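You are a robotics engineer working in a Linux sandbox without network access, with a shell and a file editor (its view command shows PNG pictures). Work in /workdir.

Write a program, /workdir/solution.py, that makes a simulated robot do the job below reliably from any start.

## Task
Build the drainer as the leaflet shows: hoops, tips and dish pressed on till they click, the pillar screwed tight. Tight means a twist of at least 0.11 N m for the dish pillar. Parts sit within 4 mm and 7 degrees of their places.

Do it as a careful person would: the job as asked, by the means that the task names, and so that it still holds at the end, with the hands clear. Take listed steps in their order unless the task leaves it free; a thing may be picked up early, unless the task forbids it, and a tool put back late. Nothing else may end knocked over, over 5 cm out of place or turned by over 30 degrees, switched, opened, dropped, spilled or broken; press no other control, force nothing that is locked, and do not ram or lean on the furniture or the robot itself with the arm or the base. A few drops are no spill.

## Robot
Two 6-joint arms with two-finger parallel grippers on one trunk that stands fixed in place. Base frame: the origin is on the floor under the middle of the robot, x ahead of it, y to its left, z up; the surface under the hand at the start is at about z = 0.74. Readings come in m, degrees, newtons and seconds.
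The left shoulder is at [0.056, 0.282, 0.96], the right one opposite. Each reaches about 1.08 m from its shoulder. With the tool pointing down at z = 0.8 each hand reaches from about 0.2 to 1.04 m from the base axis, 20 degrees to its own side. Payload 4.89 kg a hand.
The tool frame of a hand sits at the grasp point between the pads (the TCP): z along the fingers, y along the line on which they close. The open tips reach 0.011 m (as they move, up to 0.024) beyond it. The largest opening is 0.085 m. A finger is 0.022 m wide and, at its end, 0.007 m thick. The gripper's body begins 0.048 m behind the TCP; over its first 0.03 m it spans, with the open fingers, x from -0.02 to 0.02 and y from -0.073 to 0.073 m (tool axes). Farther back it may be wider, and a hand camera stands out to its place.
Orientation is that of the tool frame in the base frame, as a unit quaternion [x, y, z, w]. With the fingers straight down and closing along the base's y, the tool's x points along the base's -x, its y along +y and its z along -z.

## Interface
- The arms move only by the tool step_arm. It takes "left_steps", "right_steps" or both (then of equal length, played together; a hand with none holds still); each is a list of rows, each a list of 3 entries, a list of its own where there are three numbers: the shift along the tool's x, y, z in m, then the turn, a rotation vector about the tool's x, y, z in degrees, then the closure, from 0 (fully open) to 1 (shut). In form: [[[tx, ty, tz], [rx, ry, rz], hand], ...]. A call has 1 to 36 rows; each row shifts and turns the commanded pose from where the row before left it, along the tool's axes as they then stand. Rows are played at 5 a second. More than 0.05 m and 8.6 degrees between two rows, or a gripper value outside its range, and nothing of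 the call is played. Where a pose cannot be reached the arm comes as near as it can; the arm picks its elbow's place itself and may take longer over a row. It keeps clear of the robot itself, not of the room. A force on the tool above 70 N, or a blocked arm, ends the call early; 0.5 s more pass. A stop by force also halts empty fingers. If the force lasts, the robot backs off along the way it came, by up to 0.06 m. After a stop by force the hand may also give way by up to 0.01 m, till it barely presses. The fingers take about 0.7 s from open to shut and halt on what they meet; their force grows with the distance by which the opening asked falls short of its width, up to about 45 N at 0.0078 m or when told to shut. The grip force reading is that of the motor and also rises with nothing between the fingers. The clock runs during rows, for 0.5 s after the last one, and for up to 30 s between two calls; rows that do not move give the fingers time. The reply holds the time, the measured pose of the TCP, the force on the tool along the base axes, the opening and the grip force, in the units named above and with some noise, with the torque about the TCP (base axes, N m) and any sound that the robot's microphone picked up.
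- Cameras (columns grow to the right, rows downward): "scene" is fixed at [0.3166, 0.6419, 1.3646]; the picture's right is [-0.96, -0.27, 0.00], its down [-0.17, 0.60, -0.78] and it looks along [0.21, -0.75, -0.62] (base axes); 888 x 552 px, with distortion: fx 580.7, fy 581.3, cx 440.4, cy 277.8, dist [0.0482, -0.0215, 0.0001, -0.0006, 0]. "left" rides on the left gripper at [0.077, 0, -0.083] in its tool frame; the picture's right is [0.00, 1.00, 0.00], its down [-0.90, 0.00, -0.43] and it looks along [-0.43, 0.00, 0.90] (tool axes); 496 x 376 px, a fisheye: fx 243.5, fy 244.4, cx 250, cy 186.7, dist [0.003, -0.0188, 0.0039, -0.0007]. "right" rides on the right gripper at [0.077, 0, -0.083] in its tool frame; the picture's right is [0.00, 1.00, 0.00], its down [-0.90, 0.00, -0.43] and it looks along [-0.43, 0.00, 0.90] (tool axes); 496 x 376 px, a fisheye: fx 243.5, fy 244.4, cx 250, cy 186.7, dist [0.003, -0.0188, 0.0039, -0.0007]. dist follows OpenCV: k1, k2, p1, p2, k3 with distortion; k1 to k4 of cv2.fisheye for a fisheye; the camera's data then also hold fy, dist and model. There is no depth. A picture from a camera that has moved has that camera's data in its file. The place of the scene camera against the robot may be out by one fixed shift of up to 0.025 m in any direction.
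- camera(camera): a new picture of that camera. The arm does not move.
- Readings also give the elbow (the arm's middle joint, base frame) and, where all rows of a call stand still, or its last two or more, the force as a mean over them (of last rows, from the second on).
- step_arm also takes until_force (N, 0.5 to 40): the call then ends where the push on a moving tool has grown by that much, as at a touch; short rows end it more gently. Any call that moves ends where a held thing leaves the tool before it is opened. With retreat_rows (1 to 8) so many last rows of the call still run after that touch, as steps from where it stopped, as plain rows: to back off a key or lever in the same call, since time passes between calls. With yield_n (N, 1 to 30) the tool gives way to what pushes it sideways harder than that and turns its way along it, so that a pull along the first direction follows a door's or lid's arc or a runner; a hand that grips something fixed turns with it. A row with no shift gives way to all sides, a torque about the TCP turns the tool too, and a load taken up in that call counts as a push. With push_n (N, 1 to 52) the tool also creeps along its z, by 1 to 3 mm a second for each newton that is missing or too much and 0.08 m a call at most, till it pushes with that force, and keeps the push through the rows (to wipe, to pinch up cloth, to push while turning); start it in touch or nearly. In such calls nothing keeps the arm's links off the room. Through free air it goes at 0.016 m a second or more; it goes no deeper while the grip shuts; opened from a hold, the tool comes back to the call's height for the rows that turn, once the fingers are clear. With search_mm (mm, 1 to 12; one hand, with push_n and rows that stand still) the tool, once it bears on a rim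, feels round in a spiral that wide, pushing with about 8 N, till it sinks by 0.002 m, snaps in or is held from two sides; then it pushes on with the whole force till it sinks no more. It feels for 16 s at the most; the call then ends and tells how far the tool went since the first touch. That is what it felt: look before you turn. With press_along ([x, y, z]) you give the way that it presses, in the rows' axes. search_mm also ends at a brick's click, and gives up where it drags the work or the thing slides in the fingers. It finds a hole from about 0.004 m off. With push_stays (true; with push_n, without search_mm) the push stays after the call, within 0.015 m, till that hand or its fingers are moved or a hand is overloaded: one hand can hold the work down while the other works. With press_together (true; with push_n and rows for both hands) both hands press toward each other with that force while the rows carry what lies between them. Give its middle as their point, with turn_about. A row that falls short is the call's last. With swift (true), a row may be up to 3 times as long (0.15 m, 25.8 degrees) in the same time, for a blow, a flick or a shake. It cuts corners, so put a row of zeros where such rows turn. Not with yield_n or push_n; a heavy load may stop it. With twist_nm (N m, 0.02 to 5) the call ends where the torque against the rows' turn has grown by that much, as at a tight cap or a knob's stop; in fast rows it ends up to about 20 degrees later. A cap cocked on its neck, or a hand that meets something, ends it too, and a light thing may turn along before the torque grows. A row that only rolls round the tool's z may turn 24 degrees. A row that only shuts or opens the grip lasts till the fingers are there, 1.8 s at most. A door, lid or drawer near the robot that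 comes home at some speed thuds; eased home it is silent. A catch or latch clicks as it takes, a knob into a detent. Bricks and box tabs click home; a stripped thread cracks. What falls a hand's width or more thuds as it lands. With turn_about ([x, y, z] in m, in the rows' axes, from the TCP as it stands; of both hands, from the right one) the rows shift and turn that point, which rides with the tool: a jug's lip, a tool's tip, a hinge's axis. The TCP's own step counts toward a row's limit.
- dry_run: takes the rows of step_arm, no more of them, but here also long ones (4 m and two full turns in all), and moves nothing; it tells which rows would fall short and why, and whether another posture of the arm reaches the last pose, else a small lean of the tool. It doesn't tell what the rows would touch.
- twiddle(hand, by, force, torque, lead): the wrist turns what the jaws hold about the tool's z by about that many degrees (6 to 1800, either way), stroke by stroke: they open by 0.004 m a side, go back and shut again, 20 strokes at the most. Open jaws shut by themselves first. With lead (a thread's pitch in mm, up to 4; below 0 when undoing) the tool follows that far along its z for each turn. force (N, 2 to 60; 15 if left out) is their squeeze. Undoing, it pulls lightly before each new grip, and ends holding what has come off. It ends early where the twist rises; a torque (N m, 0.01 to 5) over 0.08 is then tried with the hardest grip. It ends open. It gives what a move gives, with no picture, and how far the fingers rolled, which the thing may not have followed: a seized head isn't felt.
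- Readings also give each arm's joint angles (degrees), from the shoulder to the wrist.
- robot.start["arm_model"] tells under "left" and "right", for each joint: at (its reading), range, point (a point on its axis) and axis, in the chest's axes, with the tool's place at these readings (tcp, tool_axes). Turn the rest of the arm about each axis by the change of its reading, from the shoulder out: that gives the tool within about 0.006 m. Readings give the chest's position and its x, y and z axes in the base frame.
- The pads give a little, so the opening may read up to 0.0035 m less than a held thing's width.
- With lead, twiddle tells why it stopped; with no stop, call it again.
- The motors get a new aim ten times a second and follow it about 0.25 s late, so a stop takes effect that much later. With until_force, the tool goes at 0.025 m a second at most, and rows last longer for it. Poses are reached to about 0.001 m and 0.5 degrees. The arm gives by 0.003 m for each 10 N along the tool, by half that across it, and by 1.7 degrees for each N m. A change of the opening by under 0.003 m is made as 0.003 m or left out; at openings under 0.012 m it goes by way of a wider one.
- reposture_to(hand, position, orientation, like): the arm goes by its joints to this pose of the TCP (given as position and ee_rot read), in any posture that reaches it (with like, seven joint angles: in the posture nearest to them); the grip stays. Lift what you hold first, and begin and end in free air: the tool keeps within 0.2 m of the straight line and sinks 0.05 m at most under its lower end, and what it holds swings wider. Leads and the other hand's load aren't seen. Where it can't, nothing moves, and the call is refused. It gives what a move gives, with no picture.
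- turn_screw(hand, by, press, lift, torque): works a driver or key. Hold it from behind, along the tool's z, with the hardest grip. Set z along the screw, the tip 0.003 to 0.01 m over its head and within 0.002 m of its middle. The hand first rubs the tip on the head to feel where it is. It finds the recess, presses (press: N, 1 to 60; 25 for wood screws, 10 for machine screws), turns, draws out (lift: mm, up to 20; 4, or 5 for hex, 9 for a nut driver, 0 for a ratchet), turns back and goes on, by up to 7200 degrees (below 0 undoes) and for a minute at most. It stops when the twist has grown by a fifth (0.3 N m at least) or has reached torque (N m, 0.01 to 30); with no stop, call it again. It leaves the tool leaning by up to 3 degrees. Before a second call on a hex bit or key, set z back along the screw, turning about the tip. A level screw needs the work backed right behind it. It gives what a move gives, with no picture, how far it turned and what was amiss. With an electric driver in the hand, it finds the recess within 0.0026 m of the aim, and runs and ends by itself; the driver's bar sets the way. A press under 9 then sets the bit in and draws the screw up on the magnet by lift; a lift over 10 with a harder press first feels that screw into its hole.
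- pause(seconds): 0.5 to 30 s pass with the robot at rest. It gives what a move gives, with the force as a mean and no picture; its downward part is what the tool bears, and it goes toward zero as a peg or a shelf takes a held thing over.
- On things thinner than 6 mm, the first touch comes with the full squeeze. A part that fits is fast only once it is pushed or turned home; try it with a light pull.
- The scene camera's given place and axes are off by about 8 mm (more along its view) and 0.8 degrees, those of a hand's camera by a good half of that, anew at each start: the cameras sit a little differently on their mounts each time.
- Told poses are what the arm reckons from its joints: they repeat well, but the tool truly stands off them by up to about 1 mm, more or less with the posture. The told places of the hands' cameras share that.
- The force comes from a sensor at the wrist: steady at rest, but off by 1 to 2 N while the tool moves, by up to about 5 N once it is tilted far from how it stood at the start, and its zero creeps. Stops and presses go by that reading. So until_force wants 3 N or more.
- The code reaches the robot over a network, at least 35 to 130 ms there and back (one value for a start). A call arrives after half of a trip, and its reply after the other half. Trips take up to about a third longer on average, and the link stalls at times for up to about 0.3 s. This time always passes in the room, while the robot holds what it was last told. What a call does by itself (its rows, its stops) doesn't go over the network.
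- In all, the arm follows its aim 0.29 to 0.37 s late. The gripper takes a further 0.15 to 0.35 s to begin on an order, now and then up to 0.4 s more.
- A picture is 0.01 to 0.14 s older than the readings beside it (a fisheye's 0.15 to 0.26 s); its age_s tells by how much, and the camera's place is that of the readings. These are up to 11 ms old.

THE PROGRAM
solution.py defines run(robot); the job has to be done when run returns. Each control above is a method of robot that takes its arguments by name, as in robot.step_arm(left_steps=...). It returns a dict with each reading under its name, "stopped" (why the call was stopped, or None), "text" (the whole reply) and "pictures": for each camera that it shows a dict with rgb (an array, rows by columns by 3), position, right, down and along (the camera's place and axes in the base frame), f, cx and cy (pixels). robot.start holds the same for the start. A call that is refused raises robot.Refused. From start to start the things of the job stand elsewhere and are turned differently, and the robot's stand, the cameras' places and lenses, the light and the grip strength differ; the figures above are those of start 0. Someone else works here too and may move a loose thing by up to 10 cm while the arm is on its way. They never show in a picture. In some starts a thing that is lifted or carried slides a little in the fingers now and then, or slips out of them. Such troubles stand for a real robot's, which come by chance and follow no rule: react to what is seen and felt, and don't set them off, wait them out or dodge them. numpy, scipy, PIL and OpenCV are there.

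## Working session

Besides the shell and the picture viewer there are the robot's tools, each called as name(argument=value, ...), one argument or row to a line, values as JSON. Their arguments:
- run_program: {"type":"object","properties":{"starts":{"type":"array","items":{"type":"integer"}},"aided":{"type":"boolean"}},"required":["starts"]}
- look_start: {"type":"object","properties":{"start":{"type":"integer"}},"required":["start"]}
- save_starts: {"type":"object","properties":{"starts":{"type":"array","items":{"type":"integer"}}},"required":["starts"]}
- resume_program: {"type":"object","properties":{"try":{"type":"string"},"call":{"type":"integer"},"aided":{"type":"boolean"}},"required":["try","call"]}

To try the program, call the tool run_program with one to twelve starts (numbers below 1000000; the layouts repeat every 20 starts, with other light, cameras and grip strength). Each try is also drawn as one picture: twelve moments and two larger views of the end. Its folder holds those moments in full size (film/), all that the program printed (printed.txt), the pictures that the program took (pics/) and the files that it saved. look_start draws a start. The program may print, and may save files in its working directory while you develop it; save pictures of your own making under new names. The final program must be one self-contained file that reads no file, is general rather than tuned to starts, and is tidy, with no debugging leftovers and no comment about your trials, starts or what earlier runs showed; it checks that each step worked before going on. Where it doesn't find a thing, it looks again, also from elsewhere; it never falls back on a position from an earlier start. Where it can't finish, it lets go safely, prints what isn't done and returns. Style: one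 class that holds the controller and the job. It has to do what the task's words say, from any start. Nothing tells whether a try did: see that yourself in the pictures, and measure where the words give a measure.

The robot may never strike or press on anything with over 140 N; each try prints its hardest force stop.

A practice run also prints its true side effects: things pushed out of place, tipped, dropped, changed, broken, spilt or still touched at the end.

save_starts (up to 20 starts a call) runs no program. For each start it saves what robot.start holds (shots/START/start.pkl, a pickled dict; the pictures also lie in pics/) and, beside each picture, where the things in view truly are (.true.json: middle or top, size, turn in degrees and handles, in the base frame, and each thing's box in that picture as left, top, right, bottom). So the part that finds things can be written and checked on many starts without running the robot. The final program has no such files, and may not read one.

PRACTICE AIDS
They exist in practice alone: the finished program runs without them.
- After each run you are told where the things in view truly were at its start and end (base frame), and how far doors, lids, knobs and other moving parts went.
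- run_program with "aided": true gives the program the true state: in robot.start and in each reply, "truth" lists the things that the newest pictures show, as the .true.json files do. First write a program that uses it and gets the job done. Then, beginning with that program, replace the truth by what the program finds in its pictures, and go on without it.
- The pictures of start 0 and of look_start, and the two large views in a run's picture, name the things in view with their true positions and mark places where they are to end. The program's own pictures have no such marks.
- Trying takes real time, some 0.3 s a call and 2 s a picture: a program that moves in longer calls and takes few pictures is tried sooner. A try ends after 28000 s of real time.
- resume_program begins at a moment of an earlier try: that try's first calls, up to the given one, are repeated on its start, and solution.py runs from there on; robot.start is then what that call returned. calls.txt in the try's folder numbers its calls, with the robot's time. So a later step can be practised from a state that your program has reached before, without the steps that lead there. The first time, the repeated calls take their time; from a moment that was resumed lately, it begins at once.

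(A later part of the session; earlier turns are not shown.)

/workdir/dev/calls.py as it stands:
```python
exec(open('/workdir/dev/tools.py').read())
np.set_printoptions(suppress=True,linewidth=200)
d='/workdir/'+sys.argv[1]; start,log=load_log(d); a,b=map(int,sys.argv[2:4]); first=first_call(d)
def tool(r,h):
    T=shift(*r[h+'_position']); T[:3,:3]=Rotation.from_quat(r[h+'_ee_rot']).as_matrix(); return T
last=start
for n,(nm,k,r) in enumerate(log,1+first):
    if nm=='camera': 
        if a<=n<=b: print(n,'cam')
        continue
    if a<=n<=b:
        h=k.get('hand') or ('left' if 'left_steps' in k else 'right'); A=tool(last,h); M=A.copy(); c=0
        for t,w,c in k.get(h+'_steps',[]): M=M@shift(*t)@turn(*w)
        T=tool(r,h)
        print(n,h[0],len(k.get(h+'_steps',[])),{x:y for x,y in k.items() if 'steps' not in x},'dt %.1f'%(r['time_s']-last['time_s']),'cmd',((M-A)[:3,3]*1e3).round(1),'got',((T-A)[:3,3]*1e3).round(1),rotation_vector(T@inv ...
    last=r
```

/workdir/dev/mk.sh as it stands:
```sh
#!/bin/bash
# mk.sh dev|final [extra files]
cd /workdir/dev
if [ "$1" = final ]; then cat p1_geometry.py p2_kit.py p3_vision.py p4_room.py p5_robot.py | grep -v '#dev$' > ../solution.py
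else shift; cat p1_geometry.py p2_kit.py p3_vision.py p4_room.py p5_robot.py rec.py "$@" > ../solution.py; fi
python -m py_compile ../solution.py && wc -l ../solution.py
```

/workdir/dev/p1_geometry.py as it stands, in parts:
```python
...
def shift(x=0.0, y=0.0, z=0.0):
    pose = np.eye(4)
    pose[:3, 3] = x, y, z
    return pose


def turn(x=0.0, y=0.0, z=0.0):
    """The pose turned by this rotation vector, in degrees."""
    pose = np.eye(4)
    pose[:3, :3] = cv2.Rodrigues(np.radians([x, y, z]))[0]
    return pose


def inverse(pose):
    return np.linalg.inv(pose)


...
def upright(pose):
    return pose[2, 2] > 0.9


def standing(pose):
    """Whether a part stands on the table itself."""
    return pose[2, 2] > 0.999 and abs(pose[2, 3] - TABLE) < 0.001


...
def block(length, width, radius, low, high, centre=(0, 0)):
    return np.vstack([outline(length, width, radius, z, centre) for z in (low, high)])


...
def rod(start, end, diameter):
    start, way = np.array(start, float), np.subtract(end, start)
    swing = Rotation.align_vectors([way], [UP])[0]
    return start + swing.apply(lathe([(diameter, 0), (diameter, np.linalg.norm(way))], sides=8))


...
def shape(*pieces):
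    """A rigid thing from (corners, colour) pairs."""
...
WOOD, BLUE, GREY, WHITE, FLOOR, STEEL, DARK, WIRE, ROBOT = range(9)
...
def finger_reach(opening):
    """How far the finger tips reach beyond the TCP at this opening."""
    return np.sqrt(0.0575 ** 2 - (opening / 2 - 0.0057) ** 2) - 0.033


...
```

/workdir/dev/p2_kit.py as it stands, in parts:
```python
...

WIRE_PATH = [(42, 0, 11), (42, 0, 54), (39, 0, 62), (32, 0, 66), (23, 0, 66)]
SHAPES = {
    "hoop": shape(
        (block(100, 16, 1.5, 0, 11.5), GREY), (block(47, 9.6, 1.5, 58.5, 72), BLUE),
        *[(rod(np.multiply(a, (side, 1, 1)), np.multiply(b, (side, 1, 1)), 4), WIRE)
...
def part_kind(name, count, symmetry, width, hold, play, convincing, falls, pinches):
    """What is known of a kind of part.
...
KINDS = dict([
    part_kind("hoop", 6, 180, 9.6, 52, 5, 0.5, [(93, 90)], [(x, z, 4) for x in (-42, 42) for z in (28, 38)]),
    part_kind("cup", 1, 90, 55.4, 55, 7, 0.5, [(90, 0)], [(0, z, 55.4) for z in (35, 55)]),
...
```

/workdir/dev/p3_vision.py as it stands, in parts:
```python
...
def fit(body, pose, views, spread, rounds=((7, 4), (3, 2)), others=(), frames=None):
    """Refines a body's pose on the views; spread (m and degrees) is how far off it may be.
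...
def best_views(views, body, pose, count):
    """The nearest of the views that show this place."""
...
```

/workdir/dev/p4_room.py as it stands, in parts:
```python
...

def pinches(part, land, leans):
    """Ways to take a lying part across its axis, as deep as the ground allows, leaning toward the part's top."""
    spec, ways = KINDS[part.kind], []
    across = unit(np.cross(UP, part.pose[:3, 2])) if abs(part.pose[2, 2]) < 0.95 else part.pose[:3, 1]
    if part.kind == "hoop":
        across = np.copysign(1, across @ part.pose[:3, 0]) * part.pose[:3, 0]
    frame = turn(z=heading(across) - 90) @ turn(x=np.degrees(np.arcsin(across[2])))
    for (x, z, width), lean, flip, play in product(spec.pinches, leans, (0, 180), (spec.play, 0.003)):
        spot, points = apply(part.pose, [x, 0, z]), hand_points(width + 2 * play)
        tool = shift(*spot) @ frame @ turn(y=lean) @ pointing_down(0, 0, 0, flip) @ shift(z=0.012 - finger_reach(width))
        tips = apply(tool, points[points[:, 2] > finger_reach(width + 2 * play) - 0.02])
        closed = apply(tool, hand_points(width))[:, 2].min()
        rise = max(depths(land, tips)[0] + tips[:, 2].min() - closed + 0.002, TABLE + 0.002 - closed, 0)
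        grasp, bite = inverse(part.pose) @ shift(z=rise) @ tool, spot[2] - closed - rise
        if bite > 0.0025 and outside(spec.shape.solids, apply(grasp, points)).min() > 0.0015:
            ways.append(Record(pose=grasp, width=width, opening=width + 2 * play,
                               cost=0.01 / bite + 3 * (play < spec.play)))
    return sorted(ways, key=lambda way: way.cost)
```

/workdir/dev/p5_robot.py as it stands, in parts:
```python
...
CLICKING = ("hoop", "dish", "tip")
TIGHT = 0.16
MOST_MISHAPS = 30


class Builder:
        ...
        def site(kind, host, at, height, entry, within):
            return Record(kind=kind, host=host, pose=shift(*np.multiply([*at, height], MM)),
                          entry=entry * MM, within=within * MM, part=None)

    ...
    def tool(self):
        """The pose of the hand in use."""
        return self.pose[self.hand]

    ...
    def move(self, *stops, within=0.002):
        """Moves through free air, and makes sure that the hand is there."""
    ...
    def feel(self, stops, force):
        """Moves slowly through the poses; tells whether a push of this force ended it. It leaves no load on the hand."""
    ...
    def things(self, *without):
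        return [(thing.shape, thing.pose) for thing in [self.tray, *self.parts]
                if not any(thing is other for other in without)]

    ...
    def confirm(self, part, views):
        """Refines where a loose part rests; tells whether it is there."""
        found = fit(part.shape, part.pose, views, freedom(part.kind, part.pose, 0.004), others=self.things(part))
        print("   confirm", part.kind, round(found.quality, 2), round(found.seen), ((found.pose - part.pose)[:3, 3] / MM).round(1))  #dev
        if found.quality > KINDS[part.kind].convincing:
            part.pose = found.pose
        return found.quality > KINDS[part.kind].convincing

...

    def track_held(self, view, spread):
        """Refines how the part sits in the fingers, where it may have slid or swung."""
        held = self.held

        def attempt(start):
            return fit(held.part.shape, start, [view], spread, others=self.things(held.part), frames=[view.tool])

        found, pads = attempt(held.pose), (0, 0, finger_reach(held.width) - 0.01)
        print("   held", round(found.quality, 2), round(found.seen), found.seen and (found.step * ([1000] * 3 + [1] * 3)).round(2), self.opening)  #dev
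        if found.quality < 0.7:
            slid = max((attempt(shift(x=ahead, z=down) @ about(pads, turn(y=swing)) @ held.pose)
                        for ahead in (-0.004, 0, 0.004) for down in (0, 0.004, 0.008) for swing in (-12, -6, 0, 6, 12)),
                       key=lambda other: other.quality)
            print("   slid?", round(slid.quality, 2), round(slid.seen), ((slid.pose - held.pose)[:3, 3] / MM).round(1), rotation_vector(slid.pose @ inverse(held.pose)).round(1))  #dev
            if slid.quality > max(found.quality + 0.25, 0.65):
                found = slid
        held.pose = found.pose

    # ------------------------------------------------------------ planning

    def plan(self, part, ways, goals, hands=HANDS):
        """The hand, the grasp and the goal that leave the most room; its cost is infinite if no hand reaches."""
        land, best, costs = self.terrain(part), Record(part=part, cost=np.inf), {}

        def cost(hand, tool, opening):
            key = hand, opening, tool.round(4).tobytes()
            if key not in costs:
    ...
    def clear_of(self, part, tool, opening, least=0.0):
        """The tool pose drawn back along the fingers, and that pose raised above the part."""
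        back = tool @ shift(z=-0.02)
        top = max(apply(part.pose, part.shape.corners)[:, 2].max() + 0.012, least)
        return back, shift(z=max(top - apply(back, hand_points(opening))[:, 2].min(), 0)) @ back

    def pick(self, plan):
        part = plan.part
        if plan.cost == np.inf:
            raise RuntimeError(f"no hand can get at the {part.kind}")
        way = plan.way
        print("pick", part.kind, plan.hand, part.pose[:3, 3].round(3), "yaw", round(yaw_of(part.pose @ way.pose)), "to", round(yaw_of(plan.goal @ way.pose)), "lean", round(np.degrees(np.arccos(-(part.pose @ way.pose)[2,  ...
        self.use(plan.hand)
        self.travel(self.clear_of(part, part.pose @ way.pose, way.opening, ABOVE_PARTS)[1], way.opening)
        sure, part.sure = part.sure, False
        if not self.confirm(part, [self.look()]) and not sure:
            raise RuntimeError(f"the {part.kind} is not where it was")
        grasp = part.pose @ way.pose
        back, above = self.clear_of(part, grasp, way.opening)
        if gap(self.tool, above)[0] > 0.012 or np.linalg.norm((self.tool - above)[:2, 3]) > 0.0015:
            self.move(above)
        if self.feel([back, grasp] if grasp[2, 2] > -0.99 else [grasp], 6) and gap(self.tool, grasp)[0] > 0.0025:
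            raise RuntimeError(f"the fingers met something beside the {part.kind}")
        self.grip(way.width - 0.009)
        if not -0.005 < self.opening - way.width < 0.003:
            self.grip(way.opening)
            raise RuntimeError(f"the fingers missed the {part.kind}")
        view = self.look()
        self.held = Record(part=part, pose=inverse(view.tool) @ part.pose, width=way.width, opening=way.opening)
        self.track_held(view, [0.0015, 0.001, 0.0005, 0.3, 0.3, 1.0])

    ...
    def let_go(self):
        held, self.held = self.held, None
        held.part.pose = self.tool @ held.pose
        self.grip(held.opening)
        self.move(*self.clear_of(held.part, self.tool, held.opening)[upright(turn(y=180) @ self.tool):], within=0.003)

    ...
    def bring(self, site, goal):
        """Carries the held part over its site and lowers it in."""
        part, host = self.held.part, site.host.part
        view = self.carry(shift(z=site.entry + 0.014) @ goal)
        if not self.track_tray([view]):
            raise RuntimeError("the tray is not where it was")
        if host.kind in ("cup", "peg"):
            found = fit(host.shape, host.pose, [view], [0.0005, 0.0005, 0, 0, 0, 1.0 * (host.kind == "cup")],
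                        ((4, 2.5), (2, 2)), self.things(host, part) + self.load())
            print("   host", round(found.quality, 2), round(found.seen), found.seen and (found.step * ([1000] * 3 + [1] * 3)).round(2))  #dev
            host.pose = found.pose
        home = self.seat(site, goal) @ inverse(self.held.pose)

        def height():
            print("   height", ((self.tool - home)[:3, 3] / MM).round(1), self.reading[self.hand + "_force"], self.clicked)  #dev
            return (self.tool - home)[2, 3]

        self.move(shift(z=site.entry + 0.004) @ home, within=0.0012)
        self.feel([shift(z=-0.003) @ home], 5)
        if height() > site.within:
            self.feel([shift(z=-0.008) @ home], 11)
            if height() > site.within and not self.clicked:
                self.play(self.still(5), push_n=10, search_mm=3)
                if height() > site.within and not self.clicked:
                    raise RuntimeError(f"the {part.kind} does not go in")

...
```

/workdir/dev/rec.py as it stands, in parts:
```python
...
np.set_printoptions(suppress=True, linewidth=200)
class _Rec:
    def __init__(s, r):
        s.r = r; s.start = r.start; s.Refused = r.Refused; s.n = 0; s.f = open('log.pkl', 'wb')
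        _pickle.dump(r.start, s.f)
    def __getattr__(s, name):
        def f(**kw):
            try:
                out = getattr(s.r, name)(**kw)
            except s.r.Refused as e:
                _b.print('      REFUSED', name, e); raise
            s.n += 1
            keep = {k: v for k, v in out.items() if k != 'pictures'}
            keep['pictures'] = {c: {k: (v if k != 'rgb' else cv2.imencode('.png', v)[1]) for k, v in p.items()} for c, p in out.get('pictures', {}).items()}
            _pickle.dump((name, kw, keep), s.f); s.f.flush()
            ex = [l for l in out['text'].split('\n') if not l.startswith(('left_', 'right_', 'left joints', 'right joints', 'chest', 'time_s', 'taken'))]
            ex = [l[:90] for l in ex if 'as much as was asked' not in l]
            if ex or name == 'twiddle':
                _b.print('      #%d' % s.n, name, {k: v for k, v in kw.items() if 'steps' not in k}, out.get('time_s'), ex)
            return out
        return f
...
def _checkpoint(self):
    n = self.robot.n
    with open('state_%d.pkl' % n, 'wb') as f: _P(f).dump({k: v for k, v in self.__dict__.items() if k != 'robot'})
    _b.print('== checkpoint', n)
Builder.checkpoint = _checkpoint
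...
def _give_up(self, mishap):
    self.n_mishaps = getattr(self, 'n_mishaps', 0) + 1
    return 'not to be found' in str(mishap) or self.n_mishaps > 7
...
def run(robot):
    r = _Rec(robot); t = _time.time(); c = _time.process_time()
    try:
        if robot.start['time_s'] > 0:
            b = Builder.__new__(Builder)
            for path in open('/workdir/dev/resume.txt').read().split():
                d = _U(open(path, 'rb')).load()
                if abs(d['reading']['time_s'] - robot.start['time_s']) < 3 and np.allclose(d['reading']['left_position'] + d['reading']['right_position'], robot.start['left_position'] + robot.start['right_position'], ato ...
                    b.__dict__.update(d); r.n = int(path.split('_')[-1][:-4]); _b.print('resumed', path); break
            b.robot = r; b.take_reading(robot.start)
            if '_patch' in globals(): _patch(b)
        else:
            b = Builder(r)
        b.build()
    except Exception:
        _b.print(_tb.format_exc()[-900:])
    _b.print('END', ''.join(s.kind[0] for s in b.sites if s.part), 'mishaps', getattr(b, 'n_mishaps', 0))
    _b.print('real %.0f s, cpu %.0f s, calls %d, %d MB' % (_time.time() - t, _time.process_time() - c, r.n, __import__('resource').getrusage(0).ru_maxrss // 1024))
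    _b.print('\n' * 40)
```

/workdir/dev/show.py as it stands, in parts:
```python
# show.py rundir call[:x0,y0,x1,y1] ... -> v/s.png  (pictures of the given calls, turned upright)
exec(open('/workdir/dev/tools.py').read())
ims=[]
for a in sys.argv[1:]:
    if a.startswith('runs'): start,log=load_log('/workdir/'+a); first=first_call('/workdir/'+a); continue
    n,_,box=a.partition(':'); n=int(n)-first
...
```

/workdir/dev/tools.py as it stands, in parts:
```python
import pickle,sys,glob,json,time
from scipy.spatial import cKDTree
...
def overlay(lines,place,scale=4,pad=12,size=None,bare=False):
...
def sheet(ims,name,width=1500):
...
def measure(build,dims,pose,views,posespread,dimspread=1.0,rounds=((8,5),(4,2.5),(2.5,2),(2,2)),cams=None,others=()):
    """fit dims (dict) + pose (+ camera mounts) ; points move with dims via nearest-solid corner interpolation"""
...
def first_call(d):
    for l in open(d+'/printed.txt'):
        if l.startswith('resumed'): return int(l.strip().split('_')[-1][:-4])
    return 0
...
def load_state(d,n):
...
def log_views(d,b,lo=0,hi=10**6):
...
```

View /workdir/v/s.png

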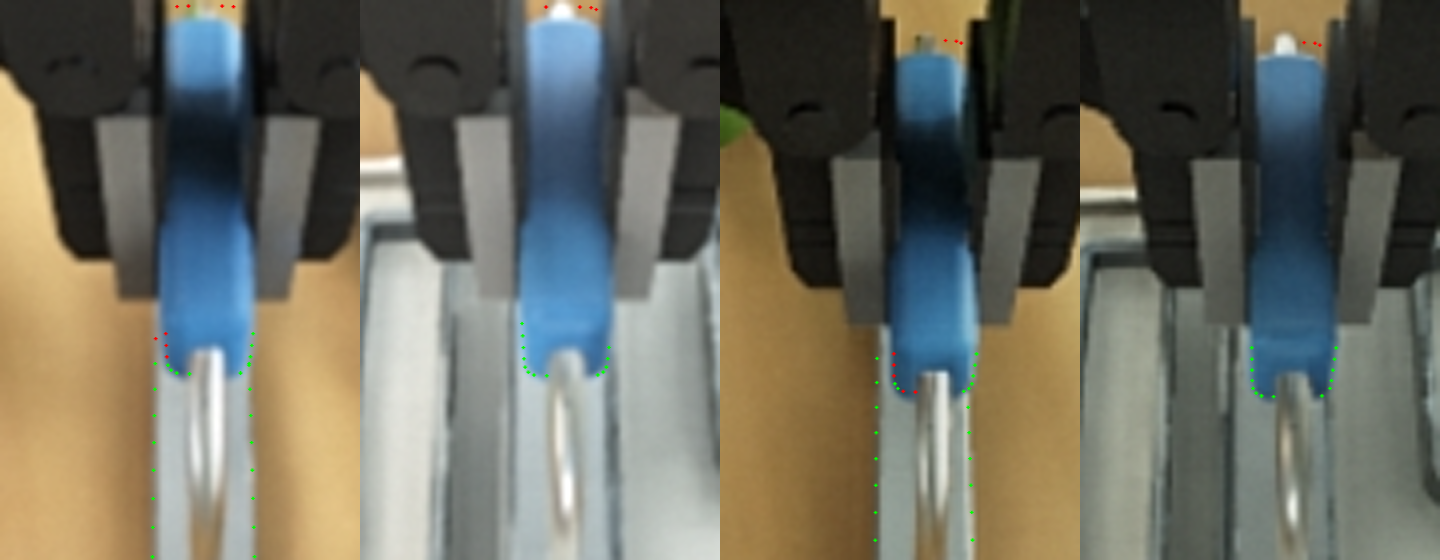

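```bash
cd /workdir; cat > dev/t11.py <<'E'
exec(open('/workdir/dev/tools.py').read())
def build(d,raw=False):
    sec=[(s*y,z) for s in (-1,1) for y,z in ((d['w']/2-d['c'],d['lo']),(d['w']/2,d['lo']+d['c']),(d['w']/2,d['hi']-d['c']),(d['w']/2-d['c'],d['hi']))]
    P=[(block(d['L'],d['W'],1.5,0,d['H']),GREY),(np.array([[x,y,z] for x in (-d['l']/2,d['l']/2) for y,z in sec]),BLUE),
       *[(rod(np.multiply(a,(side,1,1)),np.multiply(b,(side,1,1)),4),WIRE) for side in (-1,1) for a,b in zip(WIRE_PATH,WIRE_PATH[1:])]]
    return P if raw else shape(*P)
ims=[]
for s in (20,22,24,25,26,29,30,38):
    d=f'/workdir/runs/006_start{s}'; b=load_state(d,45); V=log_views(d,b,0,400); W=[v for v in V if v.n>b.n]
    part=min([p for p in b.parts if p.kind=='hoop'],key=lambda p:np.linalg.norm((p.pose-W[1].tool)[:2,3]))
    U=W[:2]+best_views([v for v in V if v.n<b.n and v.hand=='left'],part.shape,part.pose,4)
    dims=dict(L=100,W=16,H=11.5,l=46,w=10,lo=58.5,hi=72,c=2)
    pose,lines,show=measure(build,dims,part.pose,U,[.002,.002,0.0003,0,0,2],1.0,((6,4),(3,2),(2,2)),others=b.things(part))
    if s==20: ims+=overlay(lines,show,size=420)
sheet(ims,'/workdir/v/s.png')
E
python dev/t11.py | cut -c1-20,62-220
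```

```text
agree 0.91 mad 0.46 75.37] {'L': 98.09, 'W': 16.85, 'H': 11.05, 'l': 45.16, 'w': 10.43, 'lo': 57.84, 'hi': 70.99, 'c': 2.05}
agree 0.95 mad 0.36 76.14] {'L': 98.68, 'W': 17.49, 'H': 9.7, 'l': 45.32, 'w': 10.17, 'lo': 57.12, 'hi': 70.64, 'c': 2.27}
agree 0.92 mad 0.47   112.44] {'L': 98.36, 'W': 17.23, 'H': 9.34, 'l': 45.92, 'w': 9.32, 'lo': 57.76, 'hi': 71.0, 'c': 2.45}
agree 0.87 mad 0.44 70.32] {'L': 97.54, 'W': 16.85, 'H': 12.04, 'l': 44.32, 'w': 10.35, 'lo': 58.32, 'hi': 71.22, 'c': 1.97}
agree 0.89 mad 0.33 76.06] {'L': 98.34, 'W': 16.8, 'H': 10.91, 'l': 44.93, 'w': 9.95, 'lo': 57.28, 'hi': 70.82, 'c': 2.09}
agree 0.92 mad 0.29 72.78] {'L': 97.87, 'W': 17.04, 'H': 12.05, 'l': 44.44, 'w': 10.32, 'lo': 56.79, 'hi': 71.8, 'c': 1.65}
agree 0.96 mad 0.27 59.67] {'L': 98.59, 'W': 16.99, 'H': 11.04, 'l': 44.69, 'w': 10.16, 'lo': 57.15, 'hi': 71.37, 'c': 1.57}
agree 0.89 mad 0.41 .3] {'L': 98.17, 'W': 16.97, 'H': 10.63, 'l': 45.78, 'w': 9.86, 'lo': 57.92, 'hi': 70.69, 'c': 2.07}
```

View /workdir/v/s.png

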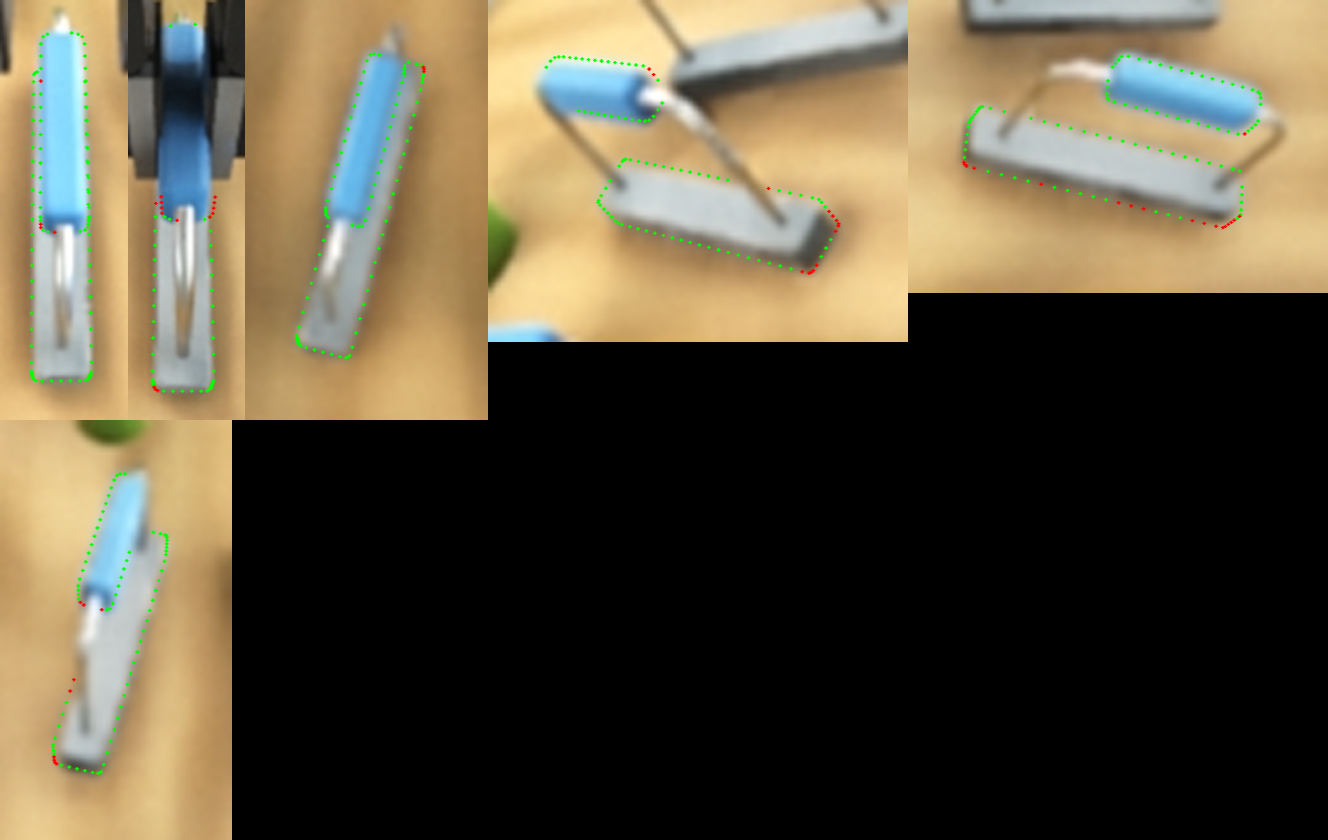

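```bash
cd /workdir/dev; python - <<'E'
s=open('p2_kit.py').read()
s=s.replace("(block(100, 16, 1.5, 0, 11.5), GREY), (block(47, 9.6, 1.5, 58.5, 72), BLUE),","(block(98.6, 16.6, 1.5, 0, 10.8), GREY), (block(13.5, 10.1, 2.8, -22.5, 22.5, (64.2, 0))[:, ::-1], BLUE),")
s=s.replace("WIRE_PATH = [(42, 0, 11), (42, 0, 54), (39, 0, 62), (32, 0, 66), (23, 0, 66)]","WIRE_PATH = [(41.5, 0, 10), (41.5, 0, 54), (39, 0, 62), (32, 0, 65.5), (22, 0, 65.5)]")
s=s.replace('part_kind("hoop", 6, 180, 9.6,','part_kind("hoop", 6, 180, 10,').replace("for x in (-42, 42)","for x in (-41.5, 41.5)")
open('p2_kit.py','w').write(s)
s=open('p5_robot.py').read()
s=s.replace('''        self.move(*self.clear_of(held.part, self.tool, held.opening)[upright(turn(y=180) @ self.tool):], within=0.003)''','''        back, above = self.clear_of(held.part, self.tool, held.opening)
        self.move(*[back] * leans(back), above, within=0.003)''')
s=s.replace("self.feel([back, grasp] if grasp[2, 2] > -0.99 else [grasp], 6)","self.feel([back] * leans(back) + [grasp], 6)")
s=s.replace("        self.move(shift(z=site.entry + 0.004) @ home, within=0.0012)","        self.move(shift(z=site.entry + 0.009) @ home, within=0.0012)")
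s=s.replace("shift(z=site.entry + 0.014) @ goal","shift(z=site.entry + 0.016) @ goal")
open('p5_robot.py','w').write(s)
s=open('p1_geometry.py').read()
s=s.replace('''def standing(pose):''','''def leans(tool):
    return bool(tool[2, 2] > -0.99)


def standing(pose):''')
open('p1_geometry.py','w').write(s)
s=open('p4_room.py').read()
s=s.replace("def pinches(part, land, leans):","def pinches(part, land, angles):").replace("product(spec.pinches, leans,","product(spec.pinches, angles,")
open('p4_room.py','w').write(s)
s=open('rec.py').read()
s=s.replace("class _Rec:","_out = open('log.txt', 'w')\ndef print(*a, **k): _b.print(*a, file=_out, flush=True)\nclass _Rec:",1)
s=s.replace("_b.print('      ","print('      ").replace("_b.print('== checkpoint'","print('== checkpoint'").replace("_b.print('resumed', path)","print('resumed', path)")
s=s.replace("_b.print(_tb.format_exc()[-900:])","print(_tb.format_exc()); _b.print(_tb.format_exc()[-200:])")
s=s.replace("    _b.print('\\n' * 40)\n","")
s=s.replace("    self.n_mishaps = getattr","    _b.print(self.robot.n, str(mishap)[:60])\n    self.n_mishaps = getattr")
open('rec.py','w').write(s)
s=open('tools.py').read()
s=s.replace("for l in open(d+'/printed.txt'):","for l in open(d+'/log.txt' if os.path.exists(d+'/log.txt') else d+'/printed.txt'):").replace("import pickle,sys,","import os,pickle,sys,")
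open('tools.py','w').write(s)
E
cd /workdir; cat > dev/t12.py <<'E'
exec(open('/workdir/dev/tools.py').read())
for s in (20,22,24,25,26,29,30,38):
    d=f'/workdir/runs/006_start{s}'; b=load_state(d,45); V=log_views(d,b,b.n,400)
    v=V[1]; part=min([p for p in b.parts if p.kind=='hoop'],key=lambda p:np.linalg.norm((p.pose-v.tool)[:2,3])); b.hand='left'
    b.confirm(part,[V[0]]); b.held=Record(part=part,pose=inverse(v.tool)@part.pose,width=.01)
    b.track_held(V[1],[0.0015, 0.001, 0.0005, 0.3, 0.3, 1.0]); b.track_held(V[2],[0.0007, 0.0003, 0.0007, 0.3, 1.0, 0.3])
E
python dev/t12.py | cut -c1-70 | paste - - - ; dev/mk.sh dev; python -m pyflakes solution.py 2>&1 | head
```

```text
   confirm hoop 0.87 377 [-0.1  0.2  0. ]	   held 0.9 209 [-0.05  0.31 -0.1   0.28 -0.02 -0.47] 0.0853	   held 0.46 52 [-0.03  0.07 -0.08  0.09 -0.07  0.01] 0.0853
   slid? 0.7 64 [5.5 0.1 7.4] [0.1 7.4 0. ]	   confirm hoop 0.92 264 [ 0.1 -0.9  0. ]	   held 0.87 200 [-0.13 -0.13 -0.26 -0.06 -0.01  0.13] 0.0853
   held 0.45 49 [-0.22  0.02 -0.07  0.02 -0.22  0.01] 0.0853	   slid? 0.72 59 [5.4 0.  7.4] [ 0.   7.3 -0. ]	   confirm hoop 0.95 293 [-0.7  1.   0. ]
   held 0.93 206 [-0.09 -0.4  -0.24 -0.24 -0.04 -0.27] 0.0852	   held 0.71 38 [-0.09  0.02 -0.02  0.02  0.12  0.  ] 0.0852	   confirm hoop 0.9 324 [-0.1 -0.5  0. ]
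   held 0.94 216 [ 0.06  0.31  0.02  0.1  -0.02 -1.  ] 0.0852	   held 0.65 35 [ 0.1  -0.03  0.21 -0.03 -0.11 -0.03] 0.0852	   slid? 0.71 64 [ 5.  -0.   7.4] [-0.   6.8  0. ]
   confirm hoop 0.94 364 [-0.  -0.2  0. ]	   held 0.92 200 [-0.27  0.11  0.03  0.27 -0.07 -0.23] 0.0852	   held 0.72 116 [-0.2  -0.11  0.01  0.24 -0.31 -0.03] 0.0852
   confirm hoop 0.84 324 [ 0.2 -0.1  0. ]	   held 0.89 215 [-0.16  0.55 -0.24 -0.05 -0.03  0.81] 0.0851	   held 0.48 59 [-0.02  0.02 -0.01  0.02 -0.16  0.01] 0.0851
   slid? 0.62 39 [6.3 0.1 3.6] [0.1 6.4 0. ]	   confirm hoop 0.94 360 [-0.1 -0.   0. ]	   held 0.93 214 [-0.63  0.06 -0.15  0.07 -0.03  0.26] 0.0852
   held 0.49 57 [-0.01 -0.03  0.06 -0.03 -0.02 -0.01] 0.0852	   slid? 0.58 64 [ 8.7  0.1 -1.4] [ 0.  12.1  0.1]	   confirm hoop 0.93 276 [-0.3 -0.1  0. ]
   held 0.92 209 [-0.49 -0.08 -0.04  0.   -0.04  0.16] 0.0853	   held 0.48 55 [-0.1  -0.05 -0.   -0.05 -0.25 -0.03] 0.0853	   slid? 0.62 38 [ 6.7 -0.  -0.2] [-0.1  5.4 -0. ]
1453 ../solution.py
python3.13: No module named pyflakes
```

```bash
cd /workdir/dev; python - <<'E'
s=open('p5_robot.py').read()
i=s.index("    def track_held(self"); j=s.index("    # ------------------------------------------------------------ planning")
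s=s[:i]+'''    def track_held(self, view, spread):
        """Refines how the part sits in the fingers, where it may also have slid or swung."""
        held = self.held
        pads = shift(z=finger_reach(held.width) - 0.01)
        found, slid = (fit(held.part.shape, inverse(pads) @ held.pose, [view], doubt, rounds, self.things(held.part),
                           [view.tool @ pads])
                       for doubt, rounds in ((spread, ((7, 4), (3, 2))), (SLIDE, ((14, 9, 6), (5, 3), (3, 2)))))
        print("   held", round(found.quality, 2), round(found.seen), found.seen and (found.step * ([1000] * 3 + [1] * 3)).round(1), "| wide", round(slid.quality, 2), round(slid.seen), slid.seen and (slid.step * ([1000] * 3 + [1] * 3)).round(1), self.opening, "SLID" * int(slid.quality > max(found.quality + 0.2, 0.55)))  #dev
        held.pose = pads @ (slid if slid.quality > max(found.quality + 0.2, 0.55) else found).pose

'''+s[j:]
s=s.replace('''        pads = shift(z=finger_reach(held.width) - 0.01)
        found, slid = (fit(held.part.shape, inverse(pads) @ held.pose, [view], doubt, rounds, self.things(held.part),
                           [view.tool @ pads])
''','''        found, slid = (fit(held.part.shape, held.pose, [view], doubt, rounds, self.things(held.part), [view.tool])
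''').replace("held.pose = pads @ (slid if","held.pose = (slid if")
s=s.replace("TIGHT = 0.16\n","TIGHT = 0.16\nSLIDE = [0.005, 0.0005, 0.004, 0.5, 5, 0.5]\n")
open('p5_robot.py','w').write(s)
E
cd /workdir; python dev/t12.py | grep held| cut -c1-120; dev/mk.sh dev
```

```text
   held 0.9 209 [-0.1  0.3 -0.1  0.3 -0.  -0.5] | wide 0.89 204 [-0.   0.2 -0.4  0.5 -0.2 -0.3] 0.0853 
   held 0.46 52 [-0.   0.1 -0.1  0.1 -0.1  0. ] | wide 0.52 52 [-2.2  0.1  0.6  0.1 -1.7 -0. ] 0.0853 
   held 0.87 200 [-0.1 -0.1 -0.3 -0.1 -0.   0.1] | wide 0.9 198 [ 0.7  0.1 -6.7 -0.4 -1.7  0.1] 0.0853 
   held 0.45 49 [-0.2  0.  -0.1  0.  -0.2  0. ] | wide 0.59 49 [-1.5  0.   0.1  0.  -1.3  0. ] 0.0853 
   held 0.93 206 [-0.1 -0.4 -0.2 -0.2 -0.  -0.3] | wide 0.9 209 [-0.1 -0.3 -0.9 -0.3 -0.6 -0.2] 0.0852 
   held 0.71 38 [-0.1  0.  -0.   0.   0.1  0. ] | wide 0.7 36 [-1.   0.   0.3  0.  -0.5  0. ] 0.0852 
   held 0.94 216 [ 0.1  0.3  0.   0.1 -0.  -1. ] | wide 0.94 216 [ 0.1  0.1 -0.1  0.1 -0.2 -0.6] 0.0852 
   held 0.65 35 [ 0.1 -0.   0.2 -0.  -0.1 -0. ] | wide 0.59 57 [-2.2 -0.   1.8 -0.  -1.2 -0. ] 0.0852 
   held 0.92 200 [-0.3  0.1  0.   0.3 -0.1 -0.2] | wide 0.93 199 [-0.4  0.  -0.2  0.7 -0.5 -0.2] 0.0852 
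   held 0.72 116 [-0.2 -0.1  0.   0.2 -0.3 -0. ] | wide 0.84 124 [-1.5 -0.2  0.4  0.5 -1.4 -0.1] 0.0852 
   held 0.89 215 [-0.2  0.5 -0.2 -0.  -0.   0.8] | wide 0.87 209 [ 0.   0.6 -2.2 -0.2 -1.   0.6] 0.0851 
   held 0.48 59 [-0.   0.  -0.   0.  -0.2  0. ] | wide 0.49 57 [-1.2  0.   0.3  0.  -1.2  0. ] 0.0851 
   held 0.93 214 [-0.6  0.1 -0.1  0.1 -0.   0.3] | wide 0.92 209 [-0.6  0.1 -1.1  0.2 -0.8  0.2] 0.0852 
   held 0.49 57 [-0.  -0.   0.1 -0.  -0.  -0. ] | wide 0.56 57 [-3.2 -0.   1.7 -0.1 -1.7 -0. ] 0.0852 
   held 0.92 209 [-0.5 -0.1 -0.   0.  -0.   0.2] | wide 0.92 203 [-0.6 -0.  -0.6  0.1 -0.8  0.1] 0.0853 
   held 0.48 55 [-0.1 -0.  -0.  -0.  -0.3 -0. ] | wide 0.57 52 [-1.7 -0.1  0.4 -0.1 -1.5 -0.1] 0.0853 
1444 ../solution.py
```

run_program(
  starts=[1,3],
)

```text
start 1: the program ran to its end; ended at 289 s after 159 calls; force stops 0; side effects: none; picture: runs/007_start1/film.png
truly, at the start (base frame, m): cup peg middle [0.781, -0.028, 0.787], turned -78.0 degrees; cup peg middle [0.499, -0.127, 0.787], turned 144.0 degrees; cup peg middle [0.625, -0.202, 0.787], turned -177.0 degrees; cup peg middle [0.499, -0.052, 0.787], turned 98.0 degrees; chopstick cup middle [0.652, -0.316, 0.78], turned 32.0 degrees; cup divider middle [0.828, -0.235, 0.787], turned -2.0 degrees; plate hoop middle [0.474, 0.305, 0.776], turned -158.0 degrees; plate hoop middle [0.538, 0.263, 0.776], turned -172.0 degrees; plate hoop middle [0.588, 0.277, 0.776], turned 171.0 degrees; plate hoop middle [0.628, 0.294, 0.776], turned -180.0 degrees; plate hoop middle [0.688, 0.254, 0.776], turned 155.0 degrees; plate hoop middle [0.756, 0.267, 0.776], turned -171.0 degrees; peg tip middle [0.684, 0.352, 0.751], turned -109.0 degrees; peg tip middle [0.498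, 0.03, 0.751], turned -88.0 degrees; peg tip middle [0.412, -0.104, 0.751], turned 129.0 degrees; peg tip middle [0.472, 0.217, 0.751], turned 103.0 degrees
truly, at the end (base frame, m): cup peg middle [0.781, -0.028, 0.787], turned -78.0 degrees; cup peg middle [0.499, -0.127, 0.787], turned 144.0 degrees; cup peg middle [0.625, -0.202, 0.787], turned -177.0 degrees; cup peg middle [0.499, -0.052, 0.787], turned 98.0 degrees; chopstick cup middle [0.652, -0.316, 0.78], turned 32.0 degrees; cup divider middle [0.828, -0.235, 0.787], turned -2.0 degrees; plate hoop middle [0.667, 0.053, 0.785], turned -89.0 degrees; plate hoop middle [0.667, 0.086, 0.785], turned -90.0 degrees; plate hoop middle [0.654, 0.135, 0.793], turned 99.0 degrees; plate hoop middle [0.628, 0.294, 0.776], turned -180.0 degrees; plate hoop middle [0.668, -0.013, 0.785], turned 90.0 degrees; plate hoop middle [0.667, 0.02, 0.785], turned -89.0 degrees; peg tip middle [0.684, 0.352, 0.751], turned -109.0 degrees; peg tip middle [0.498, 0.03, 0.751], turned -88.0 degrees; peg tip middle [0.412, -0.104, 0.751], turned 129.0 degrees; peg tip middle [0.472, 0.217, 0.751], turned 103.0 degrees
105 the hoop does not go in
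146 the hoop slipped out of the fingers
END hhhh mishaps 2
real 737 s, cpu 15 s, calls 159, 278 MB

start 3: the program ran to its end; ended at 149 s after 81 calls; force stops 0; side effects: none; picture: runs/007_start3/film.png
truly, at the start (base frame, m): cup peg middle [0.778, 0.129, 0.787], turned -159.0 degrees; cup peg middle [0.466, -0.288, 0.787], turned 71.0 degrees; cup peg middle [0.653, -0.259, 0.787], turned -118.0 degrees; cup peg middle [0.786, -0.06, 0.787], turned 25.0 degrees; chopstick cup middle [0.738, -0.227, 0.78], turned 36.0 degrees; cup divider middle [0.584, -0.201, 0.787], turned 62.0 degrees; plate hoop middle [0.486, 0.339, 0.776], turned -170.0 degrees; plate hoop middle [0.501, 0.212, 0.776], turned -178.0 degrees; plate hoop middle [0.583, 0.265, 0.776], turned -165.0 degrees; plate hoop middle [0.641, 0.295, 0.776], turned -175.0 degrees; plate hoop middle [0.681, 0.293, 0.776], turned 176.0 degrees; plate hoop middle [0.794, 0.247, 0.776], turned -177.0 degrees; peg tip middle [0.49, 0.136, 0.751], turned -90.0 degrees; peg tip middle [0.559, 0.356, 0.751], turned -60.0 degrees; peg tip middle [0.475, -0.218, 0.751], turned -100.0 degrees; peg tip middle [0.666, -0.17, 0.751], turned 100.0 degrees
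truly, at the end (base frame, m): cup peg middle [0.778, 0.129, 0.787], turned -159.0 degrees; cup peg middle [0.466, -0.288, 0.787], turned 71.0 degrees; cup peg middle [0.653, -0.259, 0.787], turned -118.0 degrees; cup peg middle [0.786, -0.06, 0.787], turned 25.0 degrees; chopstick cup middle [0.738, -0.227, 0.78], turned 36.0 degrees; cup divider middle [0.584, -0.201, 0.787], turned 62.0 degrees; plate hoop middle [0.486, 0.339, 0.776], turned -170.0 degrees; plate hoop middle [0.544, 0.08, 0.761], turned 155.0 degrees; plate hoop middle [0.668, -0.013, 0.785], turned -90.0 degrees; plate hoop middle [0.641, 0.295, 0.776], turned -175.0 degrees; plate hoop middle [0.681, 0.293, 0.776], turned 176.0 degrees; plate hoop middle [0.794, 0.247, 0.776], turned -177.0 degrees; peg tip middle [0.49, 0.136, 0.751], turned -90.0 degrees; peg tip middle [0.559, 0.356, 0.751], turned -60.0 degrees; peg tip middle [0.475, -0.218, 0.751], turned -100.0 degrees; peg tip middle [0.666, -0.17, 0.751], turned 100.0 degrees
68 the hoop slipped out of the fingers
END h mishaps 1
real 380 s, cpu 11 s, calls 81, 278 MB
```

```bash
cd /workdir; sed -n '/checkpoint 9/,$p' runs/007_start1/log.txt | cut -c1-150 | grep -v confirm; echo; sed -n '/checkpoint 6/,$p' runs/007_start3/log.txt | cut -c1-150| grep -v confirm; python dev/calls.py runs/007_start1 146 146;  python dev/calls.py runs/007_start3 68 68; python dev/show.py runs/007_start1 97 99 149 151 153 runs/007_start3 71 73 75 77
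```

```text
== checkpoint 92
pick hoop left [0.539 0.263 0.74 ] yaw -82 to 0 lean 0 cost 5.7 t 156.1
   held 0.9 212 [ 0.  -0.  -0.1  0.2 -0.  -0.5] | wide 0.9 212 [ 0.1 -0.1 -0.6  0.2 -0.3 -0.3] 0.01 
   held 0.46 51 [ 0.6  0.1  0.2  0.1 -0.5  0. ] | wide 0.52 50 [0.7 0.1 2.5 0.1 0.2 0.1] 0.01 
   tray 0.81 2922 [ 0.16  0.15 -0.54 -0.04 -0.05  0.02]
   height [-0.5 -0.1 10.4] [-0.4, -0.3, 0.8] False
   height [-0.5 -0.2 10.4] [0.3, 0.3, 0.0] False
      #105 step_arm {'push_n': 10, 'search_mm': 3} 178.0 ['the left tool went since the first touch: [-0.0006, -0.0002, -0.0058]', 'stopped in row 5 (
   height [-1.3 -0.2  4.5] [0.0, 1.0, 1.4] False
Mishap: the hoop does not go in
== checkpoint 105
   held 0.84 207 [-0.1  0.   0.5 -0.1 -0.2  0.1] | wide 0.9 210 [-0.6  0.   3.1 -0.3  0.6  0.2] 0.01 
search [0.67  0.085] {}
   tray 0.82 13333 [-0.21 -0.44 -0.14  0.08 -0.15 -0.02]
== checkpoint 122
pick hoop left [0.71  0.236 0.74 ] yaw 0 to 0 lean 0 cost 4.8 t 204.8
   held 0.9 216 [ 0.1 -0.1  0.   0.   0.1  0.1] | wide 0.87 218 [ 0.2 -0.2  2.7  0.2  1.6  0. ] 0.01 
   held 0.58 57 [ 0.2  0.1 -0.2  0.1  0.3  0. ] | wide 0.59 55 [ 1.   0.1 -0.8  0.1  0.7  0. ] 0.01 
   tray 0.84 2953 [ 0.14  0.44 -0.44 -0.01 -0.03  0.02]
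   height [-0.5  0.2  6. ] [-0.5, 0.4, 0.6] False
   height [-0.7  0.2  5.9] [-2.2, 0.8, 1.5] False
      #134 step_arm {'push_n': 10, 'search_mm': 3} 241.9 ['the left tool went since the first touch: [-0.0036, 0.0006, -0.0048]']
   height [-4.2  1.   0.8] [3.7, -3.1, 6.8] False
      #135 step_arm {'until_force': 24} 243.7 ['heard: snap']
   pushed True [1.5, -0.6, -0.3]
   tray 0.79 3111 [-2.89 -0.29  0.15  0.06 -0.04  0.16]
   seated 0.91 156 [-0.09  0.21 -0.48 -0.23 -0.1  -0.08]
== checkpoint 138
pick hoop left [0.588 0.277 0.74 ] yaw 81 to 0 lean 0 cost 6.9 t 246.2
   held 0.93 209 [-0.  -0.2 -0.1  0.1 -0.   0.5] | wide 0.92 203 [-0.  -0.2 -0.9  0.1 -0.8  0.3] 0.01 
      #146 step_arm {} 260.2 ['stopped in row 18 (left hand): the held thing left the tool; the commanded pose is now the']
Mishap: the hoop slipped out of the fingers
== checkpoint 146
search [0.667 0.118] {'hoop': 1}
   tray 0.72 11451 [ 0.06 -0.1  -0.08  0.02 -0.21  0.05]
Giving up: not to be found: hoop
== checkpoint 157
Not done: hoop, hoop, cup, divider, pillar, dish, peg, peg, peg, peg, tip, tip, tip, tip

== checkpoint 60
pick hoop left [0.501 0.211 0.74 ] yaw -88 to 0 lean 0 cost 5.3 t 109.8
   held 0.92 201 [-0.4 -0.2 -0.1  0.3 -0.1  0.4] | wide 0.89 201 [-0.3 -0.1 -1.4  0.2 -1.   0.3] 0.01 
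      #68 step_arm {} 123.0 ['stopped in row 12 (left hand): the held thing left the tool; the commanded pose is now the']
Mishap: the hoop slipped out of the fingers
== checkpoint 68
search [0.598 0.104] {'hoop': 1}
   tray 0.82 14830 [ 0.16 -0.68  0.04 -0.05 -0.01 -0.09]
Giving up: not to be found: hoop
== checkpoint 79
Not done: hoop, hoop, hoop, hoop, hoop, cup, divider, pillar, dish, peg, peg, peg, peg, tip, tip, tip, tip
146 l 22 {} dt 4.1 cmd [  79.  -159.1   29.4] got [  78.7 -159.6   96.5] [ 0.1 -0.1 -0.1] F [0.2, 0.2, 0.5] T [-0.02, 0.01, -0.01] w 0.0 28.7 18 (left hand): the held thing left
68 l 23 {} dt 3.2 cmd [ 167.5 -191.    29.1] got [  95.5 -107.8   98.4] [ -0.2   0.1 -38.1] F [-1.1, 0.2, -0.2] T [-0.04, -0.14, 0.01] w 0.0 30.4 12 (left hand): the held thing left
```

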